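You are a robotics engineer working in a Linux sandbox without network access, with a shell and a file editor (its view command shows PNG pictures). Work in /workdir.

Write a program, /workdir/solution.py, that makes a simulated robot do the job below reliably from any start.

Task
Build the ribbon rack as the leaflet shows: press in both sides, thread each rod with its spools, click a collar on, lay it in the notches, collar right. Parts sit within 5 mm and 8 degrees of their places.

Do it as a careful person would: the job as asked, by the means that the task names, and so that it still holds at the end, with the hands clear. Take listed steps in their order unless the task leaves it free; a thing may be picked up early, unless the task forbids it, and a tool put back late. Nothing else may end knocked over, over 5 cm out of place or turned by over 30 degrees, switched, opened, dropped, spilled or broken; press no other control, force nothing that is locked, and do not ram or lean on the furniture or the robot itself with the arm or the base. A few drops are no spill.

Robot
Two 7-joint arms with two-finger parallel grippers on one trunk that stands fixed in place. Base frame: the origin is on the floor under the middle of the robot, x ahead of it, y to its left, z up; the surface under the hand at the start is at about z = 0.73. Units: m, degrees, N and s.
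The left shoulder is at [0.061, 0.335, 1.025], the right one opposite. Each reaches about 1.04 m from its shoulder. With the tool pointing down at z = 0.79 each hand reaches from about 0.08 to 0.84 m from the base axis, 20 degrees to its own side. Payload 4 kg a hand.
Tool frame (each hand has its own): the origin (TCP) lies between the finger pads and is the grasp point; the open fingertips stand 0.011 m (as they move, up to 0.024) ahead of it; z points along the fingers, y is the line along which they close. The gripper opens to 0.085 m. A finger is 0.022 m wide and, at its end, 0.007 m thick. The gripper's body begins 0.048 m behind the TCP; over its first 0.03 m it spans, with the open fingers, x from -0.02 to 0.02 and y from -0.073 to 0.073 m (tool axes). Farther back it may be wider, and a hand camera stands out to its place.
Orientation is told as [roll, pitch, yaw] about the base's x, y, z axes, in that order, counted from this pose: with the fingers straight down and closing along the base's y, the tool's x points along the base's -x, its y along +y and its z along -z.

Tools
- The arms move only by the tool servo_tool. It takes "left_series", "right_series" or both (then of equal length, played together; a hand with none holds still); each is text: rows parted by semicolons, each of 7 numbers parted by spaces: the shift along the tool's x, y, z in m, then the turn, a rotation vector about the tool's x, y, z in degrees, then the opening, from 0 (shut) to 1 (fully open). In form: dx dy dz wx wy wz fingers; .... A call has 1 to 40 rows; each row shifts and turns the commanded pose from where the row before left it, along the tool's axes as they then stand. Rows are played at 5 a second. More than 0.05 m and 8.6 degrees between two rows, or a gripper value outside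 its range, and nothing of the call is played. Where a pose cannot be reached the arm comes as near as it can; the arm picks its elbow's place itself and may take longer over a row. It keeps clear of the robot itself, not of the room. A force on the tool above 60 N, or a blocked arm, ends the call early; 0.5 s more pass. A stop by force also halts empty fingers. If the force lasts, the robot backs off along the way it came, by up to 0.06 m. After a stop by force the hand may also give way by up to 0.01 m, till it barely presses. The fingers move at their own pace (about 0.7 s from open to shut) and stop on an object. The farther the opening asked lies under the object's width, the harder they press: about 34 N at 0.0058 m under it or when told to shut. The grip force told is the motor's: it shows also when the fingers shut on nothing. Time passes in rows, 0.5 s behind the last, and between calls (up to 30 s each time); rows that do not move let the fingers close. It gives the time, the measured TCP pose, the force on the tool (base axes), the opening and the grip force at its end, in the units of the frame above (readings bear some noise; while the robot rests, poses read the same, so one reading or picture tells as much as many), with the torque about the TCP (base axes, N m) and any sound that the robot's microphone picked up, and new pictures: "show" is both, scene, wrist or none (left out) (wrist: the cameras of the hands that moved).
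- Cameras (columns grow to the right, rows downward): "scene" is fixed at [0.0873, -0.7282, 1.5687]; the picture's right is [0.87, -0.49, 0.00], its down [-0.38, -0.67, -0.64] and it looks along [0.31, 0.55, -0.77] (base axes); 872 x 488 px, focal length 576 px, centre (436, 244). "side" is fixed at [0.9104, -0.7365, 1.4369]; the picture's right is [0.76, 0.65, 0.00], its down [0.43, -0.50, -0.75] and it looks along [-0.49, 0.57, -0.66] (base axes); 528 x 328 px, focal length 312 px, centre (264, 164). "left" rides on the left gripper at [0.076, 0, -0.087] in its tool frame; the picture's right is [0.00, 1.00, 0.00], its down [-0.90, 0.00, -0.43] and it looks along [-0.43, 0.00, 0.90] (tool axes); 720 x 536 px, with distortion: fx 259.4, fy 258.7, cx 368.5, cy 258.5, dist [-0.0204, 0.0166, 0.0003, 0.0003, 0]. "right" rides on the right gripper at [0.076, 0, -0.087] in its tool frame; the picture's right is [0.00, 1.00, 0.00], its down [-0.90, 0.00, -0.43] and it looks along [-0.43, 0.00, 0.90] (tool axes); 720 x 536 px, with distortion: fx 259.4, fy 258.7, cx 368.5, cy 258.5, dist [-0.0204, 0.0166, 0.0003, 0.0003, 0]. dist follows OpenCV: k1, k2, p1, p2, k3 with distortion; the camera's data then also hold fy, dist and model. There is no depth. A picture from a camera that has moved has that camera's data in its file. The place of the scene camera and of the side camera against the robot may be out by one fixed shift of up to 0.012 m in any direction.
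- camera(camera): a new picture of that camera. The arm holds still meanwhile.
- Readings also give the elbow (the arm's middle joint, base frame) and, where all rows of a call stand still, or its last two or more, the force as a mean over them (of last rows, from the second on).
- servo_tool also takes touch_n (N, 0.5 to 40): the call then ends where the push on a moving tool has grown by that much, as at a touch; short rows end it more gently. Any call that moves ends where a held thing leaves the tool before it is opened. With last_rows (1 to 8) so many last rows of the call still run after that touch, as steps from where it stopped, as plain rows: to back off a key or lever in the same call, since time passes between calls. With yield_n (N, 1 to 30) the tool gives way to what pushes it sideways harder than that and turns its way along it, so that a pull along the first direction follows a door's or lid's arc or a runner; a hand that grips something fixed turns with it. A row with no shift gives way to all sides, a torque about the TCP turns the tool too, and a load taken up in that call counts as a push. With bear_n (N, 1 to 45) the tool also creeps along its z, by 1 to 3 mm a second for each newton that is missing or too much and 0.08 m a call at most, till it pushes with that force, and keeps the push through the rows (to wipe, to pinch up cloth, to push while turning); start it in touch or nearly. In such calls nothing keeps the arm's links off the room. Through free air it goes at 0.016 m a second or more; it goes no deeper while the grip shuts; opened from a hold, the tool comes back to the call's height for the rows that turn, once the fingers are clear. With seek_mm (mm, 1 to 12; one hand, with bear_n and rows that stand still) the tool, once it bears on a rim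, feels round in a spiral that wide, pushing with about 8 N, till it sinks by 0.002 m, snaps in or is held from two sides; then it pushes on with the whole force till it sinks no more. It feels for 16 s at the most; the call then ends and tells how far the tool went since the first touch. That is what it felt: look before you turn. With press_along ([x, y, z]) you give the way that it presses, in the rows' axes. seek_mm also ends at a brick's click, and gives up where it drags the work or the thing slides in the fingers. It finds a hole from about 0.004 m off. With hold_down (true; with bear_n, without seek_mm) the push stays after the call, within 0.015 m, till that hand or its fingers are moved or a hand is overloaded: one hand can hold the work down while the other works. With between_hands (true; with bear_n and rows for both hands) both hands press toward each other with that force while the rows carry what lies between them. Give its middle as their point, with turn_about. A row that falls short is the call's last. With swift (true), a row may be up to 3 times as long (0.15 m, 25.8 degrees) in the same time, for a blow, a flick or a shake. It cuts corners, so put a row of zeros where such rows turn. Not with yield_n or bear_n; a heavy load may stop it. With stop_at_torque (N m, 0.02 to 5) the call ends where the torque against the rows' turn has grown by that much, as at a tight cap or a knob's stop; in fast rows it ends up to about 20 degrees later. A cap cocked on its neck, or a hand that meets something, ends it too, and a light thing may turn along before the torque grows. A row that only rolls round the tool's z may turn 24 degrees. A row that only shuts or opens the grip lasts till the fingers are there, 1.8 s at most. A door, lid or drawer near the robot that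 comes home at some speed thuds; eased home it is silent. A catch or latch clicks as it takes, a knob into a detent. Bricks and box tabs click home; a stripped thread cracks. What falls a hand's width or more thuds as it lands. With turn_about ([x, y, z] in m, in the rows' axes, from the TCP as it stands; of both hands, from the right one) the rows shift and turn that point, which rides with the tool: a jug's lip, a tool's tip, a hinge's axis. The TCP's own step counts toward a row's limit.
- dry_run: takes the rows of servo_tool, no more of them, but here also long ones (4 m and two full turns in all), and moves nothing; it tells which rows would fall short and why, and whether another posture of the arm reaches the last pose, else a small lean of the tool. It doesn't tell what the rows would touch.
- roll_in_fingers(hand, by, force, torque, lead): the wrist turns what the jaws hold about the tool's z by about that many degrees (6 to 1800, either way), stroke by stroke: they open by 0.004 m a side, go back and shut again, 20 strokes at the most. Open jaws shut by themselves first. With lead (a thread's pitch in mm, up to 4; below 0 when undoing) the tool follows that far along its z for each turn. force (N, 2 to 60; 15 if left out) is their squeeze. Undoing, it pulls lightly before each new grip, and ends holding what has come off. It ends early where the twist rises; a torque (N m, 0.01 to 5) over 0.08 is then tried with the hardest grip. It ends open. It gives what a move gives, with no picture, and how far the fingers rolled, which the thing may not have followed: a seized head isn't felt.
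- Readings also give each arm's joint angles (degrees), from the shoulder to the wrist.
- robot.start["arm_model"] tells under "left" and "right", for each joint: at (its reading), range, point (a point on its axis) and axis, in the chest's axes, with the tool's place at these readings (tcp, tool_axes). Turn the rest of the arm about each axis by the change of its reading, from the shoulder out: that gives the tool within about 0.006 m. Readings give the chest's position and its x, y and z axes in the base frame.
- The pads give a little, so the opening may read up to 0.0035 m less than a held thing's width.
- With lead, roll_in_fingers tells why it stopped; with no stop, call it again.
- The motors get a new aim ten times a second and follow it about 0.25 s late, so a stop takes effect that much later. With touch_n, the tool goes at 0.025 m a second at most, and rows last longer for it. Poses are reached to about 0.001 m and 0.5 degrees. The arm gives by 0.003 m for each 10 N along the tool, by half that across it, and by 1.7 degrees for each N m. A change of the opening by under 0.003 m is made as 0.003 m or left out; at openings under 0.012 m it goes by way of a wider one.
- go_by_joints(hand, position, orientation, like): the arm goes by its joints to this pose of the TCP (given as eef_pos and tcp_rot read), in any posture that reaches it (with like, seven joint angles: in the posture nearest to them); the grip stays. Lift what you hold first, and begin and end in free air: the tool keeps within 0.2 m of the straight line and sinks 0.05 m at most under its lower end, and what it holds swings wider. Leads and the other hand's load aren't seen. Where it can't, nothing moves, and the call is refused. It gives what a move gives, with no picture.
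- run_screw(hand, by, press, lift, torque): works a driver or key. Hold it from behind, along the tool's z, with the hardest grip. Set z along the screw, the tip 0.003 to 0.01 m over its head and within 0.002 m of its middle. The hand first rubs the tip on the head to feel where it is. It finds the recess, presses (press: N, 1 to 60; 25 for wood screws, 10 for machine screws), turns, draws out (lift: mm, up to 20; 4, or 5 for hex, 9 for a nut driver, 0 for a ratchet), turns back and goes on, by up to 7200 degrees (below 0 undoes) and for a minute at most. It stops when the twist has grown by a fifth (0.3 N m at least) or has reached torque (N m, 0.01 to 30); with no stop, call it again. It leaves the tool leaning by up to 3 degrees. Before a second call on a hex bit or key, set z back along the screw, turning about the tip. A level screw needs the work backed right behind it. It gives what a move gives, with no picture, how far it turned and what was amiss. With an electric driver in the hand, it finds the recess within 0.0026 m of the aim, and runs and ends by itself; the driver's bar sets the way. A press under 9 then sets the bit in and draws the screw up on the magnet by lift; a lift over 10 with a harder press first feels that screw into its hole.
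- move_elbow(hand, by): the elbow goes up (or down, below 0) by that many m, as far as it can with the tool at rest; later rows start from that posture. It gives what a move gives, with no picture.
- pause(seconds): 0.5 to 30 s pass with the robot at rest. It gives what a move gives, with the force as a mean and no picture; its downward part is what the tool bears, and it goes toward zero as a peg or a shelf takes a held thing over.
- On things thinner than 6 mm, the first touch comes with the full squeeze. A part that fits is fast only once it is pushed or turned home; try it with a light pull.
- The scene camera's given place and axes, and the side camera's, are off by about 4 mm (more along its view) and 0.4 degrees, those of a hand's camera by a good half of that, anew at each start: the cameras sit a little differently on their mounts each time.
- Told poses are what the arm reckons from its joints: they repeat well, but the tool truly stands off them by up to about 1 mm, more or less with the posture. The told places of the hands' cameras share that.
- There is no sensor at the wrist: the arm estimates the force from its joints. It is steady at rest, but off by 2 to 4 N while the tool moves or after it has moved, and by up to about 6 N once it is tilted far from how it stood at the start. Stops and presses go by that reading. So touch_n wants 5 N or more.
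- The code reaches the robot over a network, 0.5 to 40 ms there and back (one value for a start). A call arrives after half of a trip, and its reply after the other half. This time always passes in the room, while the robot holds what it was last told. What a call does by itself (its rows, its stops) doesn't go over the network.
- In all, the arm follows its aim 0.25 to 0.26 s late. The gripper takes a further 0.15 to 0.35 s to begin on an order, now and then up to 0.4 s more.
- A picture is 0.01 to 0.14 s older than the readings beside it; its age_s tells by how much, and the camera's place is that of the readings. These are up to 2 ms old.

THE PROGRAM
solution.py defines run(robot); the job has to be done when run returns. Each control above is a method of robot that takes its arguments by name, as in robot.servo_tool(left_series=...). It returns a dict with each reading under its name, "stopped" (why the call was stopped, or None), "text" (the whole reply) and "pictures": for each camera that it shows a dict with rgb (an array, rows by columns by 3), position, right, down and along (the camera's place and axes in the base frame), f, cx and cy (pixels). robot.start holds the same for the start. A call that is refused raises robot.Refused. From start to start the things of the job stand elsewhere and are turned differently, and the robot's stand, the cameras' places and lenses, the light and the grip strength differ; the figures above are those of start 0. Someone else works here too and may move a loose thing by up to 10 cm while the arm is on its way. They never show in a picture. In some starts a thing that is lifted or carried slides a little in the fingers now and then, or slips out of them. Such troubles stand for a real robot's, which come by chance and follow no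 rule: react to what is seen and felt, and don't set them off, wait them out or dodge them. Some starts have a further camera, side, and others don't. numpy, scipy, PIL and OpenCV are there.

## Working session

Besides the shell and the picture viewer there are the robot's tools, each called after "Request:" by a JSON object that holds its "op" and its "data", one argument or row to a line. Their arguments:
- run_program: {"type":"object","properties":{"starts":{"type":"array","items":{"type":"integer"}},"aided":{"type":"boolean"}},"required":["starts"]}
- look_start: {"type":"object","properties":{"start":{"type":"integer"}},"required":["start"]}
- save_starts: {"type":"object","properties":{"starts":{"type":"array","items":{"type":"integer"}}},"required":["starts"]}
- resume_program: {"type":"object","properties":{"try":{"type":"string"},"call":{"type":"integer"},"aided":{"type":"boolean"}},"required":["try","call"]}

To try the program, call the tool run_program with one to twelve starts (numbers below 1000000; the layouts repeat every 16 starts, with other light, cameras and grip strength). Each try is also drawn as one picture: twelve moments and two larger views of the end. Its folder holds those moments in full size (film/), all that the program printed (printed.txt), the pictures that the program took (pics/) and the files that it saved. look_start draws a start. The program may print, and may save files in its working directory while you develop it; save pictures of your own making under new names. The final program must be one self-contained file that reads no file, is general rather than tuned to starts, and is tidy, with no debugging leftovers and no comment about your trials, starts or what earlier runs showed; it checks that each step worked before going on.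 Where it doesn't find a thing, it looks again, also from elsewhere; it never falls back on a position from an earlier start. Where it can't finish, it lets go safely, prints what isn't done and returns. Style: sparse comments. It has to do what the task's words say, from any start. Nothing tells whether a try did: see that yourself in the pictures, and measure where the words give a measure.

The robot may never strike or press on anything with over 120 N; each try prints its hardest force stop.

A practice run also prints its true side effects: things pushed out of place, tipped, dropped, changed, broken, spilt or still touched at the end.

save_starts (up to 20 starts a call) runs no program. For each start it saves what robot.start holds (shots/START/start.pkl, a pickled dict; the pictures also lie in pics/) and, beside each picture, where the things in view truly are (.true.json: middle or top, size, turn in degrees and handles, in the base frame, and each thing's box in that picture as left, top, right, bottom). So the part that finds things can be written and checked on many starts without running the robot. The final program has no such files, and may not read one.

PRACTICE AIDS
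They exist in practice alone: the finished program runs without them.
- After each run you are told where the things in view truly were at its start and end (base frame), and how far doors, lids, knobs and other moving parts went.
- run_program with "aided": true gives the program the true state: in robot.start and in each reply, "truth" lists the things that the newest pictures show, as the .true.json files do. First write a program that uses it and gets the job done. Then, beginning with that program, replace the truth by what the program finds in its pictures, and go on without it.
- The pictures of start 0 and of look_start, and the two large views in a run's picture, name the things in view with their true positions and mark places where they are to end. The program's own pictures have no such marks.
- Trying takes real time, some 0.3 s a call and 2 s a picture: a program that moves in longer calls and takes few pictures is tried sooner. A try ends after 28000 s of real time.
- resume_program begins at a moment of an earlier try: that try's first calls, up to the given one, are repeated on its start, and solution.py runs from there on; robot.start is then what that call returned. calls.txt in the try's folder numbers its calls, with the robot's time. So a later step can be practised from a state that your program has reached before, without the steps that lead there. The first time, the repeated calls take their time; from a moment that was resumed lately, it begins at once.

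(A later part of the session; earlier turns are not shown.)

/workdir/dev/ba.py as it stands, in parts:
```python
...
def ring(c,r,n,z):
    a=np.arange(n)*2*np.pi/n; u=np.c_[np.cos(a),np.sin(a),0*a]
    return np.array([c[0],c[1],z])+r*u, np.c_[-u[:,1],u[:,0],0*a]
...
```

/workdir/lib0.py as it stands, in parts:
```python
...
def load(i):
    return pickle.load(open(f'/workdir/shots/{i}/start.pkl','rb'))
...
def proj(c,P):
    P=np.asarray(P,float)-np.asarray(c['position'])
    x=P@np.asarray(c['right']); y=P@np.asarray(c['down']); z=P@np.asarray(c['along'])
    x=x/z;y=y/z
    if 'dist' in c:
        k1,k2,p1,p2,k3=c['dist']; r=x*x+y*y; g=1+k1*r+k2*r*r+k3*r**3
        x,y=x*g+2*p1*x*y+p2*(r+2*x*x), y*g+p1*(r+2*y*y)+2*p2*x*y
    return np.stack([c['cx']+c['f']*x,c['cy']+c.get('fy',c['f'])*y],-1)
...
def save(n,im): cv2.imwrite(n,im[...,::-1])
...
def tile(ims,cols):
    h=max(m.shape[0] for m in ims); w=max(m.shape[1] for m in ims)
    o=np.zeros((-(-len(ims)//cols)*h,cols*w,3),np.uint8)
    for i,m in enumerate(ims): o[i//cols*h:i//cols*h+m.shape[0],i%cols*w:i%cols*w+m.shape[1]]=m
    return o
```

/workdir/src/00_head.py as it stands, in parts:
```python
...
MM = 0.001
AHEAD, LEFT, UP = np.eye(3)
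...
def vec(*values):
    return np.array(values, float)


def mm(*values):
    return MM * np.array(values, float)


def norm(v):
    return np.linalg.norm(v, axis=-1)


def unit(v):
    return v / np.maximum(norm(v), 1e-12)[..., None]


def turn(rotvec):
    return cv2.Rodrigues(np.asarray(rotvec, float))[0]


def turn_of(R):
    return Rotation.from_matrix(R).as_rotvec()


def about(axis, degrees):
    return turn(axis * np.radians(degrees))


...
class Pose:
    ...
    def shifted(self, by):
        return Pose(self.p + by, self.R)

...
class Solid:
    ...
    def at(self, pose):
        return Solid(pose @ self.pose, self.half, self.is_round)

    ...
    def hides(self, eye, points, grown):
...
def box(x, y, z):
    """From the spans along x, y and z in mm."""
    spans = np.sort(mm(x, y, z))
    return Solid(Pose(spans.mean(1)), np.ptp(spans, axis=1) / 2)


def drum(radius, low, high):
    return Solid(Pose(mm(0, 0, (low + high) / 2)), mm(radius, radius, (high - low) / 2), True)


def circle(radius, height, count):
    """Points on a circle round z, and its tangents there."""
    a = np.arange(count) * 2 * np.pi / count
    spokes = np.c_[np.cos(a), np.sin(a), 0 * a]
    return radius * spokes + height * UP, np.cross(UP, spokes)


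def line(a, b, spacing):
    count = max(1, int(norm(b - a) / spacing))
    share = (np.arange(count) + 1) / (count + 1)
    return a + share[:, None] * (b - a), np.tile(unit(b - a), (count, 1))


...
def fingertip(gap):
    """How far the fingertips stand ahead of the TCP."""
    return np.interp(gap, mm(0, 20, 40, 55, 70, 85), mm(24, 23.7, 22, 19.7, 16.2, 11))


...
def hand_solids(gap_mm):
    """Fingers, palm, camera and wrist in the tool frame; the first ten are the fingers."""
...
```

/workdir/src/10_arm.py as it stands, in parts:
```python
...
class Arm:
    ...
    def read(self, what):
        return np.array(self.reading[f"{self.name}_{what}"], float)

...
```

```bash
cd /workdir && cat > src/20_parts.py <<'EOF'


# ---------------------------------------------------------------- the kit's parts

def joined(pieces):
    return tuple(np.vstack(column) for column in zip(*pieces))


def loop(corners, spacing):
    corners = mm(*corners)
    return [line(a, b, spacing * MM) for a, b in zip(corners, np.roll(corners, -1, axis=0))]


def rectangle(x, y, z, spacing):
    return loop([(x[0], y[0], z), (x[1], y[0], z), (x[1], y[1], z), (x[0], y[1], z)], spacing)


def hoop(radius, height):
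    return circle(radius * MM, height * MM, int(10 + 1.2 * radius))


def flanks(eye, radius, low, high):
    """The two lines that bound a cylinder round z as seen from the eye."""
    share = radius * MM / max(norm(eye[:2]), 1e-6)
    if share > 0.7:
        return []
    toward = unit(eye * [1, 1, 0])
    feet = [radius * MM * (share * toward + side * np.sqrt(1 - share ** 2) * np.cross(UP, toward)) for side in (-1, 1)]
    return [line(foot + low * MM * UP, foot + high * MM * UP, 3.5 * MM) for foot in feet]


class Part:
    shape = []
    marks = []

    def __init__(self, pose):
        self.pose = pose

    @property
    def solids(self):
        return [solid.at(self.pose) for solid in self.shape]

    @property
    def centre(self):
        return self.pose.p

    def edges(self, eye):
        return self.marks

    def own_outline(self, eye):
        points, tangents = joined(self.edges(eye))
        seen = ~np.any([solid.hides(eye, points, -0.25 * MM) for solid in self.shape], axis=0)
        return points[seen], tangents[seen]

    def outline(self, eye):
        """Points on the edges that the eye sees of this part, and the edges' directions."""
        points, tangents = self.own_outline(self.pose.local(eye))
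        return self.pose @ points, tangents @ self.pose.R.T


class Base(Part):
    """Origin in the middle of its top; the red lip is toward -x."""
    HEIGHT, SLOT_Y = 18, 61.5
    shape = [box((-104, 104), (-80, 80), (-HEIGHT, 0)), box((-102, -92), (-50, 50), (0, 5))]
    slots = sum((rectangle(x, (y - 5.45, y + 5.45), 0, 4) for x in ((-71.5, -43), (28.5, 79)) for y in (-61.5, 61.5)), [])
    marks = rectangle((-104, 104), (-80, 80), 0, 9) + slots

    def seat(self, side):
        return self.pose @ Pose(mm(3.75, side * self.SLOT_Y, -10))


class Side(Part):
    """Origin under its middle, level with the ends of the tabs; the high end is toward +x."""
    STEPS = [(-62, -92, -31, 65), (0, -31, 31, 81), (62, 31, 92, 97)]
    shape = [box((-92, 92), (-5, 5), (10, 47)), box((-75, 74.5), (-5, 5), (0, 10))] + [
        box(x, (-5, 5), (46, z)) for notch, start, end, top in STEPS
        for x, z in (((start, notch - 6), top), ((notch + 6, end), top), ((start, end), top - 18))]
    profile = [(-92, 10)] + [corner for notch, start, end, top in STEPS for corner in (
        (start, top), (notch - 8.4, top), (notch - 5.4, top - 5), (notch - 5.4, top - 18), (notch + 5.4, top - 18),
        (notch + 5.4, top - 5), (notch + 8.4, top), (end, top))] + [(92, 10)]

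    def edges(self, eye):
        faces = [loop([(x, y, z) for x, z in self.profile], 7)[:-1] for y in (-5, 5)]
        return sum(faces, []) + [line(mm(x, -5, z), mm(x, 5, z), 3.3 * MM) for x, z in self.profile[1:-1]]

    @property
    def centre(self):
        return self.pose @ mm(0, 0, 48.5)


class Block(Part):
    """Origin in the middle of its top."""
    HEIGHT = 22
    shape = [box((-14, 14), (-14, 14), (-HEIGHT, 0))]
    marks = rectangle((-14, 14), (-14, 14), 0, 4) + [hoop(5, 0)]


class Ring(Part):
    """A spool or a collar: origin in the middle, z along the bore."""
    RADIUS = BODY = HEIGHT = BORE = 0
    CIRCLES = ()
    rod = None

    def edges(self, eye):
        half = np.copysign(self.HEIGHT / 2, eye[2])
        return ([hoop(radius, half) for radius in self.CIRCLES] + [hoop(self.RADIUS, -half)]
                + flanks(eye, self.BODY, -half, half))


class Spool(Ring):
    RADIUS, BODY, HEIGHT, BORE = 25, 24.7, 22, 6.15
    CIRCLES = (RADIUS, 10.5, BORE)
    shape = [drum(RADIUS, -11, 11)]
    colour = None


class Collar(Ring):
    RADIUS, BODY, HEIGHT, BORE = 15, 15, 12, 4.6
    CIRCLES = (RADIUS, BORE)
    shape = [drum(RADIUS, -6, 6)]


class Rod(Part):
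    """Origin at the end of the stub, z toward the tip."""
    LENGTH, FLANGE = 145, 26
    SECTIONS = [(4.5, 0, 18), (17, 18, FLANGE), (5.5, FLANGE, 115), (4.5, 115, LENGTH)]

    def __init__(self, pose):
        super().__init__(pose)
        self.rings = []

    def level(self, index):
        """Where along the rod the ring with this index begins."""
        return self.FLANGE + sum(ring.HEIGHT for ring in self.rings[:index])

    @property
    def sections(self):
        return self.SECTIONS + [(ring.RADIUS, self.level(i), self.level(i + 1)) for i, ring in enumerate(self.rings)]

    @property
    def shape(self):
        return [drum(*section) for section in self.sections]

    @property
    def centre(self):
        return self.pose @ mm(0, 0, self.LENGTH / 2)

    @property
    def tip(self):
        return self.pose @ mm(0, 0, self.LENGTH)

    def edges(self, eye):
        rims = [hoop(radius, z) for radius, low, high in self.sections if radius > 6 for z in (low, high)]
        ends = [hoop(3.7, 0.5), hoop(3.2, self.LENGTH - 0.5)]
        ends = [(p[keep], t[keep]) for (p, t), out in zip(ends, (-1, 1)) for keep in [(p @ eye - p[0, 2] * eye[2]) * out * (eye[2] - p[0, 2]) < 0]]
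        return rims + ends + sum((flanks(eye, *section) for section in self.sections), [])
EOF
cat > src/30_vision.py <<'EOF'


# ---------------------------------------------------------------- pictures

def sample(image, uv):
    flat = uv.reshape(-1, 2).astype(np.float32)
    padded = np.resize(flat, (-(-len(flat) // 256), 256, 2))
    values = cv2.remap(image, padded, None, cv2.INTER_LINEAR, borderMode=cv2.BORDER_REPLICATE)
    return values.reshape(-1, *image.shape[2:])[:len(flat)].reshape(uv.shape[:-1] + image.shape[2:])


def grain(image):
    """For each pixel the doubled direction of the edge there: of length 1 on a clear edge, 0 on a plain face."""
    gx, gy = (cv2.Sobel(image, cv2.CV_32F, 1 - i, i, scale=1 / 8) for i in (0, 1))
    xx, yy, xy = (np.sum(a * b, -1) for a, b in ((gx, gx), (gy, gy), (gx, gy)))
    return np.stack([xx - yy, 2 * xy], -1) / (xx + yy + 40)[..., None]


def doubled(normals):
    return np.stack([normals[..., 0] ** 2 - normals[..., 1] ** 2, 2 * normals[..., 0] * normals[..., 1]], -1)


class Shot:
    """A picture from a hand's camera."""

    def __init__(self, picture, arm):
        self.arm, self.tool, self.gap = arm, arm.pose, round(arm.gap / MM)
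        axes = np.transpose([picture[key] for key in ("right", "down", "along")])
        self.told = Pose(picture["position"], Rotation.from_matrix(axes).as_matrix())
        self.focal = vec(picture["f"], picture.get("fy", picture["f"]))
        self.middle = vec(picture["cx"], picture["cy"])
        self.dist = np.array(picture.get("dist", np.zeros(5)), float)
        rgb = picture["rgb"].astype(np.float32)
        self.size = vec(rgb.shape[1], rgb.shape[0])
        self.image = cv2.GaussianBlur(rgb, (0, 0), 0.7) * np.float32(150 / max(np.median(rgb[:len(rgb) // 2]), 40))

    @property
    def pose(self):
        return self.told @ self.arm.mount

    @functools.cached_property
    def grain(self):
        return grain(self.image)

    @functools.cached_property
    def hand(self):
        return [solid.at(self.tool) for solid in hand_solids(self.gap)[:13]]

    @functools.cached_property
    def unhidden(self):
        """1 for the pixels that look past the hand."""
        width, height = self.size.astype(int)
        uv = np.mgrid[3:height:6, 3:width:6][::-1].transpose(1, 2, 0)
        rays = np.c_[((uv - self.middle) / self.focal).reshape(-1, 2), np.ones(uv.size // 2)]
        hidden = np.any([solid.hides(self.pose.p, self.pose @ rays, 3 * MM) for solid in self.hand], axis=0)
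        mask = cv2.resize(np.float32(~hidden).reshape(uv.shape[:2]), (width, height))
        mask[[0, 1, -2, -1]] = mask[:, [0, 1, -2, -1]] = 0
        return mask

    def project(self, points):
        q = self.pose.local(points)
        x, y = (np.clip(q[..., i] / np.maximum(q[..., 2], 1e-4), -3, 3) for i in (0, 1))
        k1, k2, p1, p2, k3 = self.dist
        r = x * x + y * y
        gain = 1 + r * (k1 + r * (k2 + r * k3))
        bent = [x * gain + 2 * p1 * x * y + p2 * (r + 2 * x * x), y * gain + p1 * (r + 2 * y * y) + 2 * p2 * x * y]
        return np.stack(bent, -1) * self.focal + self.middle

    def colours(self, points):
        """The colours at far points, and which of them the hand does not hide."""
        uv = self.project(points)
        return sample(self.image, uv), sample(self.unhidden, uv) > 0.9

    def sees(self, points, solids):
        uv = self.project(points)
        seen = np.all((uv > 4) & (uv < self.size - 5), axis=1)
        if seen.any():
            eye, middle = self.pose.p, points[seen].mean(0)
            spread, way = norm(points[seen] - middle).max(), unit(middle - eye)
            for solid in self.hand + solids:
                if norm(np.cross(solid.pose.p - eye, way)) < spread + norm(solid.half) + 3 * MM:
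                    seen &= ~solid.hides(eye, points, (1.5 if solid in self.hand else -0.3) * MM)
        return seen

    def trace(self, part, solids):
        """The part's visible outline: points, their pixels, and the outline's normals in the picture."""
        points, tangents = part.outline(self.pose.p)
        seen = self.sees(points, solids)
        points, tangents = points[seen], tangents[seen]
        uv = self.project(points)
        return points, uv, unit(self.project(points + 1e-4 * tangents) - uv)[:, ::-1] * [1, -1]

    def agreement(self, uv, normals):
        return np.sum(sample(self.grain, uv) * doubled(normals), -1)

    def best_slide(self, uv, normals, limit):
        span = np.arange(-round(limit), round(limit) + 1)
        slides = np.array(list(itertools.product(span, span)), float)
        every = 1 + len(uv) // 120
        profile = np.abs(np.sum((sample(self.image, uv[::every] + slides[:, None] + normals[::every])
                                 - sample(self.image, uv[::every] + slides[:, None] - normals[::every])) ** 2, -1)) ** 0.25
        score = (self.agreement(uv[::every] + slides[:, None], normals[::every]) * np.minimum(profile, 8)).mean(1)
        return slides[np.argmax(score * (1 - 0.15 * (norm(slides) / max(limit, 1)) ** 2))]

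    def nearest_edges(self, uv, normals, reach):
        """Along each normal: the offset of the best edge within reach, and a weight for it."""
        offsets = np.arange(-reach - 1, reach + 1.01, 0.5)
        across = uv[:, None] + offsets[:, None] * normals[:, None]
        profile = sum(sample(self.image, across + k * normals[:, None, ::-1] * [1, -1]) for k in (-1, 0, 1)) / 3
        slope, offsets = norm(profile[:, 2:] - profile[:, :-2]), offsets[1:-1]
        peaks = (slope[:, 1:-1] >= slope[:, :-2]) & (slope[:, 1:-1] > slope[:, 2:])
        aligned = np.maximum(self.agreement(across[:, 2:-2], normals[:, None]), 0)
        score = peaks * aligned * np.sqrt(slope[:, 1:-1]) * np.exp(-(offsets[1:-1] / reach) ** 2)
        rows, best = np.arange(len(uv)), score.argmax(1)
        a, b, c = (slope[rows, best + k] for k in range(3))
        fine = np.clip(0.25 * (a - c) / np.minimum(a - 2 * b + c, -1e-6), -0.25, 0.25)
        return offsets[best + 1] + fine, (score.max(1) > 0) * aligned[rows, best] ** 2


class Guess:
    """What is known of a part's pose beforehand: its spread in mm and degrees, along these axes."""

    def __init__(self, part, shift, spin, axes=np.eye(3), pivot=None):
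        self.part, self.pose = part, part.pose
        self.pivot = part.pose.local(part.centre if pivot is None else pivot)
        spreads = (np.ones(3) * shift * MM, np.radians(np.ones(3) * spin))
        self.weights = np.zeros((6, 6))
        for i, spread in zip((0, 3), spreads):
            self.weights[i:i + 3, i:i + 3] = axes @ np.diag(spread ** -2.0) @ axes.T

    def strayed(self):
        now, then = self.part.pose, self.pose
        return np.r_[now @ self.pivot - then @ self.pivot, turn_of(now.R @ then.R.T)]

    def nudge(self, twist):
        pivot, spin = self.part.pose @ self.pivot, turn(twist[3:])
        self.part.pose = Pose(pivot + twist[:3] + spin @ (self.part.pose.p - pivot), spin @ self.part.pose.R)


def adjust(guesses, shots, scenery, slide=0.0, reaches=(3, 2, 1.5), calibrate=()):
    """Moves the parts, and the cameras of the arms to calibrate, till the outlines lie on the pictures' edges.
    Returns for each part the share of its visible outline that does, and how many points of it are visible."""
    size = 6 * (len(guesses) + len(calibrate))
    mount_weights = np.r_[[(3 * MM) ** -2] * 3, [np.radians(0.3) ** -2] * 3]
    for round_, reach in enumerate(reaches):
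        matches, tally = [], np.zeros((len(guesses), 2))
        for i, guess in enumerate(guesses):
            others = [solid for part in scenery if part is not guess.part for solid in part.solids]
            for shot in shots:
                points, uv, normals = shot.trace(guess.part, others)
                if len(points) < 8:
                    continue
                if slide and round_ == 0:
                    uv = uv + shot.best_slide(uv, normals, min(30, slide * shot.focal[0] / norm(points[0] - shot.pose.p)))
                offsets, weights = shot.nearest_edges(uv, normals, reach)
                tally[i] += np.sum(np.sqrt(weights) * (np.abs(offsets) < 1.2)), len(points)
                matches.append((i, shot, guess.part.pose.local(points), uv + offsets[:, None] * normals, normals, weights))
        for step in range(4):
            H, b = np.zeros((size, size)), np.zeros(size)
            for i, shot, local, found, normals, weights in matches:
                points = guesses[i].part.pose @ local
                uv = shot.project(points + 1e-5 * np.eye(4, 3)[:, None])
                miss = np.sum((found - uv[3]) * normals, 1)
                pull = np.sum((uv[:3] - uv[3]) * normals, 2).T / 1e-5
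                J = np.zeros((len(points), size))
                J[:, 6 * i:6 * i + 6] = np.c_[pull, np.cross(points - guesses[i].part.pose @ guesses[i].pivot, pull)]
                if shot.arm in calibrate:
                    j, eye = 6 * (len(guesses) + calibrate.index(shot.arm)), shot.pose
                    J[:, j:j + 6] = -np.c_[pull @ eye.R, np.cross(points - eye.p, pull) @ eye.R]
                scale = reach / 3 if step or round_ else 30
                weights = weights / (1 + (miss / scale) ** 2)
                H, b = H + J.T @ (J * weights[:, None]), b + J.T @ (weights * miss)
            for i, guess in enumerate(guesses):
                H[6 * i:6 * i + 6, 6 * i:6 * i + 6] += guess.weights
                b[6 * i:6 * i + 6] -= guess.weights @ guess.strayed()
            for j, arm in enumerate(calibrate, len(guesses)):
                H[6 * j:6 * j + 6, 6 * j:6 * j + 6] += np.diag(mount_weights)
                b[6 * j:6 * j + 6] -= mount_weights * np.r_[arm.mount.p, turn_of(arm.mount.R)]
            twists = np.linalg.solve(H, b).reshape(-1, 6)
            for guess, twist in zip(guesses, twists):
                guess.nudge(twist)
            for arm, twist in zip(calibrate, twists[len(guesses):]):
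                arm.mount = arm.mount @ Pose(twist[:3], turn(twist[3:]))
    return tally[:, 0] / np.maximum(tally[:, 1], 1), tally[:, 1]


class Plane:
    """The edges that several pictures show on one level plane, as a map."""
    CELL = 1.5 * MM

    def __init__(self, shots, low, high, height):
        self.points = np.stack(np.meshgrid(*(np.arange(a, b, self.CELL) for a, b in zip(low, high)), height, indexing="xy"), -1)[:, :, 0]
        total, count = 0, 0.5
        for shot in shots:
            colours, seen = shot.colours(self.points)
            total, count = total + grain(colours) * seen[..., None], count + seen[..., None]
        self.grain = np.float32(total / count)

    def match(self, marks, yaw=0):
        """For each cell, how well marks centred there lie on the edges."""
        points, tangents = (a @ about(UP, yaw).T for a in joined(marks))
        cells = np.round(points[:, :2] / self.CELL).astype(int)
        middle = np.abs(cells).max()
        kernel = np.zeros((2 * middle + 1, 2 * middle + 1, 2), np.float32)
        np.add.at(kernel, (cells[:, 1] + middle, cells[:, 0] + middle), -doubled(tangents[:, :2]) / len(cells))
        return sum(cv2.filter2D(self.grain[..., i], -1, kernel[..., i], borderType=cv2.BORDER_CONSTANT) for i in (0, 1))

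    def candidates(self, marks, yaws, count, apart):
        """The best places for the marks: (score, pose)."""
        scores = np.array([self.match(marks, yaw) for yaw in yaws])
        best, found = scores.max(0), []
        for _ in range(count):
            cell = np.unravel_index(best.argmax(), best.shape)
            found.append((best[cell], Pose(self.points[cell], about(UP, yaws[scores[:, cell[0], cell[1]].argmax()]))))
            best[norm(self.points - self.points[cell]) < apart] = -1
        return found
EOF
cat > dev/off.py <<'EOF'
import sys,glob,time,pickle; sys.path.insert(0,'/workdir')
from lib0 import tile,save
for _f in sorted(glob.glob('/workdir/src/*.py')): exec(compile(open(_f).read(),_f,'exec'))
np.set_printoptions(precision=2,suppress=True,linewidth=170)
SURV=sorted(glob.glob('/workdir/runs/00[89]_start*/survey.pkl'),key=lambda f:int(f.split('start')[1].split('/')[0])%16)
def survey(i):
    D=pickle.load(open(SURV[i],'rb'))
    class R: start=D['start']
    A={h:Arm(R,h) for h in('left','right')}; S=[]
    for s in D['shots']:
        A[s['hand']].reading=s['read']; S.append(Shot(s['pic'],A[s['hand']]))
    b=np.array([t for t in D['truth'] if 'side' in t['name']][0]['centre'])+[-.004,.125,0]; b[2]=.757
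    return A,S,D['truth'],b
def draw(shot,parts,scenery=None,k=2,crop=None):
    im=cv2.resize(np.clip(shot.image,0,255).astype(np.uint8),None,fx=k,fy=k,interpolation=cv2.INTER_CUBIC)
    for p in parts:
        P,uv,n=shot.trace(p,[s for q in (scenery or parts) if q is not p for s in q.solids])
        for u in uv: cv2.circle(im,tuple(np.round((u+.5)*k-.5).astype(int)),0 if k<2 else 1,(0,255,255),-1)
    if crop is not None:
        c,r=crop; u=((shot.project(np.array(c))+.5)*k).astype(int); im=cv2.copyMakeBorder(im,2000,2000,2000,2000,0); u=np.clip(u,-1000,2500)+2000
        im=im[u[1]-r:u[1]+r,u[0]-r:u[0]+r]
    return im
EOF
cat > /tmp/t2.py <<'EOF'
exec(open('/workdir/dev/off.py').read())
for i in range(16):
    A,S,T,b=survey(i); t0=time.time()
    c=Plane(S[:1],(.25,-.45),(.95,.35),.757).candidates(Base.marks,range(-24,25,3),2,.03)
    base=Base(c[0][1]); t1=time.time()
    arms=list(A.values())
    adjust([Guess(base,(10,10,5),(.01,.01,5))],S,[base],slide=.012,reaches=(3,3,2,1.5),calibrate=arms); t2=time.time()
    z=base.pose.p[2]-.018
    P=Plane(S,base.pose.p[:2]-(.26,.56),base.pose.p[:2]+(.28,.56),z+.022)
    cs=P.candidates([hoop(r,0) for r in Spool.CIRCLES],[0],14,.04)
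    sp=[Spool(p.shifted(-.011*UP)) for s,p in cs[:12]]; t3=time.time()
    r=adjust([Guess(base,(10,10,5),(.01,.01,5))]+[Guess(s,(3,3,2),.01) for s in sp],S,[base]+sp,reaches=(2,1.5,1.5),calibrate=arms); t4=time.time()
    TS=np.array([t['centre'] for t in T if 'ribbon' in t['name']])
    e=np.array([s.pose.p-TS[norm(TS-s.pose.p).argmin()] for s in sp])*1e3
    print(i,'%.2f %.2f'%(c[0][0],c[1][0]),'base',(base.pose.p-b)*1e3,'sp %.2f %.2f'%(cs[11][0],cs[12][0]),'e',e.mean(0),e.std(0),'sup %.2f %.2f'%(r[0][0],r[0][1:].min()),[ (a.mount.p*1e3).round(1).tolist() for a in arms],np.diff([t0,t1,t2,t3,t4]).round(1))
EOF
python /tmp/t2.py
```

```text
0 0.65 0.28 base [-1.12  0.06 -0.45] sp 0.67 0.29 e [-0.99 -0.51 -0.58] [1.13 0.77 0.54] sup 0.92 0.68 [[-0.8, 1.0, 3.0], [-0.2, 5.1, -3.8]] [0.3 0.3 0.4 0.6]
1 0.65 0.25 base [ 0.41  0.77 -1.42] sp 0.69 0.30 e [ 0.59  0.82 -1.39] [0.62 0.17 0.37] sup 0.97 0.68 [[0.3, -0.0, 0.4], [-2.1, 1.8, 1.3]] [0.3 0.3 0.4 0.6]
2 0.65 0.31 base [-0.25  0.6   0.17] sp 0.42 0.30 e [-0.15  0.84 -0.14] [0.77 0.8  0.2 ] sup 0.96 0.52 [[-0.6, 1.6, -2.7], [1.1, -2.5, 0.2]] [0.3 0.3 0.4 0.5]
3 0.64 0.26 base [ 0.42 -0.36  0.76] sp 0.56 0.31 e [ 0.21 -0.53  0.87] [1.46 0.92 1.05] sup 0.89 0.49 [[-0.9, 0.2, -8.9], [1.2, 1.8, -4.5]] [0.3 0.3 0.4 0.6]
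4 0.65 0.24 base [-0.72  0.27 -0.42] sp 0.70 0.31 e [-0.55  0.12 -0.31] [0.25 0.29 0.39] sup 0.95 0.66 [[1.3, -0.4, 2.0], [-1.6, 1.4, 1.0]] [0.3 0.3 0.4 0.6]
5 0.65 0.26 base [-0.45  0.43 -1.96] sp 0.75 0.30 e [-0.34  0.58 -1.92] [0.8  0.75 0.46] sup 0.97 0.73 [[1.8, -1.8, 1.4], [-2.9, -0.4, -3.3]] [0.3 0.3 0.4 0.6]
6 0.64 0.25 base [-0.48 -0.29  1.42] sp 0.72 0.35 e [ 0.12 -0.35  0.85] [0.44 0.36 0.3 ] sup 0.87 0.63 [[-2.1, -3.0, 2.6], [-1.5, -0.0, 1.3]] [0.3 0.3 0.4 0.6]
7 0.66 0.28 base [-0.35  0.19 -1.03] sp 0.70 0.31 e [ 0.05  0.05 -1.34] [0.52 0.22 0.42] sup 0.97 0.67 [[-1.3, 0.5, -1.7], [-0.0, 2.4, -2.0]] [0.3 0.3 0.4 0.6]
8 0.66 0.29 base [-0.65  1.21 -1.27] sp 0.63 0.30 e [-0.46  1.12 -0.58] [1.4  0.42 0.53] sup 0.91 0.64 [[0.6, -0.7, 3.7], [0.9, 1.7, -0.9]] [0.3 0.3 0.4 0.6]
9 0.66 0.31 base [-0.39  0.28  0.22] sp 0.72 0.33 e [-0.1  -0.08  0.44] [0.3  0.4  0.39] sup 0.96 0.69 [[-1.8, -1.9, -1.6], [-2.9, 1.0, -0.7]] [0.3 0.3 0.4 0.6]
10 0.65 0.30 base [ 0.07 -0.7  -1.14] sp 0.68 0.28 e [ 0.43 -1.04 -1.14] [0.24 0.28 0.68] sup 0.96 0.68 [[1.9, -1.8, -2.1], [2.0, 1.5, 2.0]] [0.3 0.3 0.4 0.6]
11 0.66 0.27 base [-0.54  0.69 -2.35] sp 0.34 0.28 e [-0.33  1.1  -2.24] [0.22 1.65 0.41] sup 0.98 0.31 [[1.5, -0.3, 5.9], [-0.7, 0.8, 0.2]] [0.3 0.3 0.4 0.6]
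12 0.65 0.28 base [-1.96  0.34 -3.83] sp 0.64 0.31 e [-1.78  0.29 -4.05] [0.32 0.25 0.5 ] sup 0.96 0.62 [[4.4, 2.3, 2.4], [0.5, -1.2, 3.8]] [0.3 0.3 0.4 0.6]
13 0.66 0.26 base [ 1.6   0.59 -1.63] sp 0.42 0.31 e [ 1.71  0.43 -1.52] [0.12 0.21 0.68] sup 0.95 0.30 [[-0.4, -1.0, 4.3], [-2.1, -0.6, -1.7]] [0.3 0.3 0.4 0.6]
14 0.61 0.25 base [-0.01  0.   -0.07] sp 0.60 0.29 e [ 0.01 -0.01 -0.18] [0.43 1.49 1.21] sup 0.90 0.62 [[0.6, -0.2, -2.3], [-2.1, 0.8, 5.3]] [0.3 0.3 0.4 0.6]
15 0.64 0.26 base [-0.77  0.06  0.76] sp 0.74 0.33 e [-0.36  0.05  0.3 ] [0.44 0.4  0.59] sup 0.97 0.68 [[3.1, -0.6, 3.2], [3.2, -1.5, -8.8]] [0.3 0.3 0.4 0.6]
```

```bash
cd /workdir && cat > /tmp/t3.py <<'EOF'
exec(open('/workdir/dev/off.py').read())
for i in (3,12,14):
    A,S,T,b=survey(i); t0=time.time()
    c=Plane(S[:1],(.25,-.45),(.95,.35),.757).candidates(Base.marks,range(-24,25,3),2,.03)
    base=Base(c[0][1]); t1=time.time()
    arms=list(A.values())
    adjust([Guess(base,(10,10,5),(.01,.01,5))],S,[base],slide=.012,reaches=(3,3,2,1.5),calibrate=arms); t2=time.time()
    z=base.pose.p[2]-.018
    P=Plane(S,base.pose.p[:2]-(.26,.56),base.pose.p[:2]+(.28,.56),z+.022)
    cs=P.candidates([hoop(r,0) for r in Spool.CIRCLES],[0],14,.04)
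    sp=[Spool(p.shifted(-.011*UP)) for s,p in cs[:12]]; t3=time.time()
    r=adjust([Guess(base,(10,10,5),(.01,.01,5))]+[Guess(s,(3,3,2),.01) for s in sp],S,[base]+sp,reaches=(2,1.5,1.5),calibrate=arms); t4=time.time()
    TS=np.array([t['centre'] for t in T if 'ribbon' in t['name']])
    e=np.array([np.r_[s.pose.p-b,(s.pose.p-TS[norm(TS-s.pose.p).argmin()])]*1e3 for s in sp]); print(e[np.argsort(e[:,1])].T.round(1))
    for a in arms: print(a.mount.p*1e3,np.degrees(turn_of(a.mount.R)))
    print(S[0].focal,S[0].middle,S[0].dist,S[-1].focal,S[-1].middle,S[-1].dist)
    if i==3: save('v/m.png',tile([draw(S[k],[base]+sp,k=2)[:720] for k in (0,4,5,7)],2))
EOF
python /tmp/t3.py
```

```text
[[ -25.3  111.7 -140.3  -22.1  163.2 -106.4  160.4  -12.6  -84.5  159.9   -9.3 -104.1]
 [-404.  -403.  -346.9 -322.7 -313.7 -249.2  261.   277.4  305.7  336.1  354.6  430.3]
 [  -6.3   -5.7   -5.1   -5.7   -3.6   -5.2   -6.8   -6.9   -7.1   -7.1   -7.3   -6.6]
 [  -1.3   -1.3   -1.3   -1.1   -1.8   -0.4    1.4    1.4    1.5    1.9    1.7    1.9]
 [  -2.    -2.     0.1   -0.7    1.3    0.8   -1.    -0.6   -0.3   -0.9   -0.4   -0.7]
 [   0.7    1.3    1.9    1.3    3.4    1.8    0.2    0.1   -0.1   -0.1   -0.3    0.4]]
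[-0.91  0.18 -8.89] [ 0.18 -0.2   0.22]
[ 1.17  1.83 -4.47] [0.04 0.16 0.52]
[259.4 258.7] [368.5 258.5] [-0.02  0.02  0.    0.    0.  ] [259.4 258.7] [368.5 258.5] [-0.02  0.02  0.    0.    0.  ]
[[  85.8 -116.4  -30.6  -55.6   82.2 -174.4  -13.1  134.1 -102.1  -13.1   92.9 -128.1]
 [-422.  -403.7 -382.8 -255.6 -249.5 -238.6  270.3  280.5  316.3  355.5  378.4  410.6]
 [ -12.3  -11.2  -11.4  -11.1  -11.1  -10.9  -10.8  -11.2  -10.7  -11.   -10.9  -10.1]
 [  -1.2   -1.4   -1.6   -1.6   -1.8   -1.4   -2.1   -1.9   -2.1   -2.1   -2.1   -2.1]
 [  -0.     0.3    0.2    0.4    0.5    0.4    0.3    0.5    0.3    0.5    0.4   -0.4]
 [  -5.3   -4.2   -4.4   -4.1   -4.1   -3.9   -3.8   -4.2   -3.7   -4.    -3.9   -3.1]]
[4.36 2.33 2.41] [-0.01 -0.08 -0.01]
[ 0.48 -1.19  3.76] [ 0.02 -0.11  0.01]
[259.4 258.7] [368.5 258.5] [-0.02  0.02  0.    0.    0.  ] [259.4 258.7] [368.5 258.5] [-0.02  0.02  0.    0.    0.  ]
[[  83.4  -29.9 -176.4  -11.2  105.4 -119.5 -105.9  -10.9  192.2 -105.7  -13.9   89.6]
 [-422.6 -409.1 -322.3 -248.4 -241.3 -234.7  269.2  269.2  275.1  353.9  377.9  428.9]
 [ -10.6   -6.9   -6.1   -6.6   -7.6   -6.6   -8.    -7.3   -5.6   -7.5   -7.    -6.5]
 [   0.4    0.1    0.6   -0.2   -0.6    0.5    0.1    0.1   -0.8    0.3    0.1   -0.4]
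 [  -2.6    1.9    1.7    1.6    1.7    1.3   -0.8   -0.8   -0.9   -1.1   -1.1   -1.1]
 [  -3.6    0.1    0.9    0.4   -0.6    0.4   -1.    -0.3    1.4   -0.5   -0.     0.5]]
[ 0.61 -0.17 -2.27] [-0.1  -0.21 -0.1 ]
[-2.07  0.77  5.32] [-0.19  0.01  0.05]
[259.4 258.7] [368.5 258.5] [-0.02  0.02  0.    0.    0.  ] [259.4 258.7] [368.5 258.5] [-0.02  0.02  0.    0.    0.  ]
```

View /workdir/v/m.png

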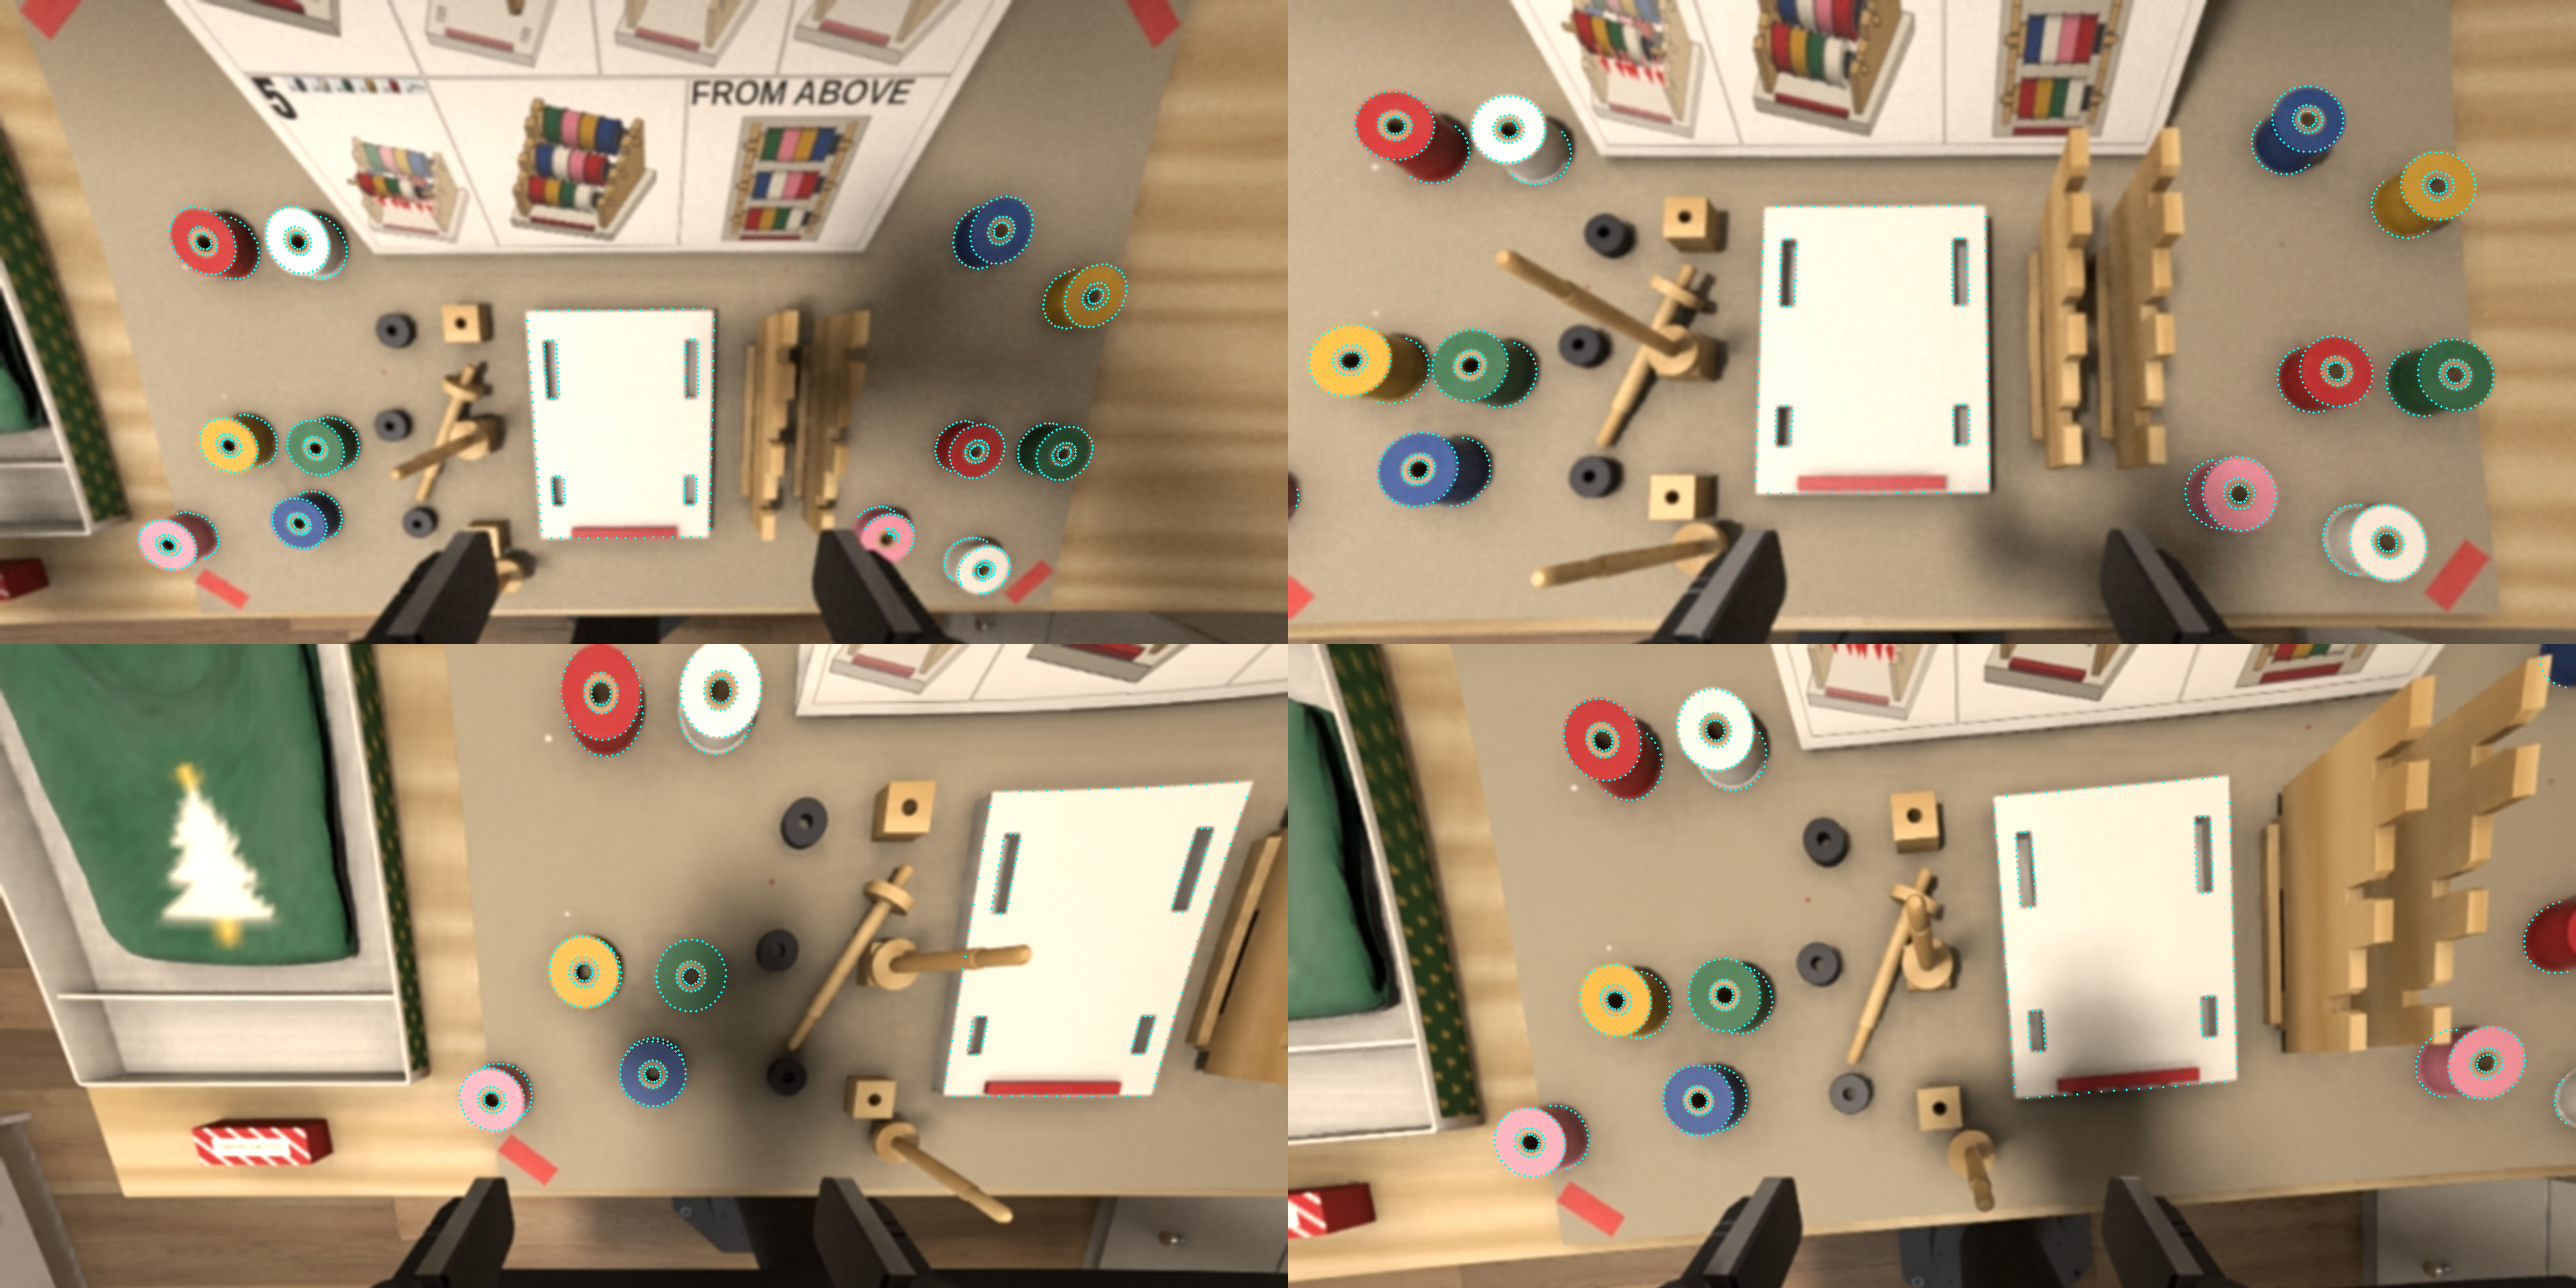

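```bash
cd /workdir && cat > /tmp/t4.py <<'EOF'
exec(open('/workdir/dev/off.py').read())
class Pads(Part):
    def __init__(s,pose,gap):
        s.pose=pose; h=gap/MM/2; t=fingertip(gap)/MM
        s.marks=sum((loop([(-11,k*h,t-37),(-11,k*h,t),(11,k*h,t),(11,k*h,t-37)],2)+[line(mm(11,k*h,t),mm(11,k*(h+7),t),1.5*MM)] for k in(-1,1)),[])
    def own_outline(s,eye): return joined(s.marks)
ims=[]
for i in (1,3,12,7):
    A,S,T,b=survey(i)
    for k in (4,7):
        sh=S[k]; sh.hand=[]
        p=Pads(sh.tool,sh.arm.gap)
        r=adjust([Guess(p,5,.001)],[sh],[],slide=.006,reaches=(4,3,2))
        print(i,k,(sh.tool.p-p.pose.p)@sh.pose.R*1e3,r,sh.arm.gap)
        sh.image=(sh.image/150)**.6*200
        ims.append(draw(sh,[p],k=3)[810:1320,600:1650])
save('v/m.png',tile(ims,2))
EOF
python /tmp/t4.py
```

```text
1 4 [-1.85  3.89  1.  ] (array([0.5]), array([124.])) 0.0853
1 7 [0.41 1.82 0.71] (array([0.49]), array([124.])) 0.0853
3 4 [ 1.47  2.87 -1.2 ] (array([0.51]), array([124.])) 0.0851
3 7 [-2.02 -0.39 -0.69] (array([0.32]), array([124.])) 0.0851
12 4 [-1.24 -0.01  2.13] (array([0.49]), array([124.])) 0.0852
12 7 [3.29 2.43 0.25] (array([0.5]), array([124.])) 0.0852
7 4 [ 0.08  3.54 -1.59] (array([0.5]), array([124.])) 0.0852
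7 7 [-2.39  1.52 -0.25] (array([0.44]), array([124.])) 0.0852
```

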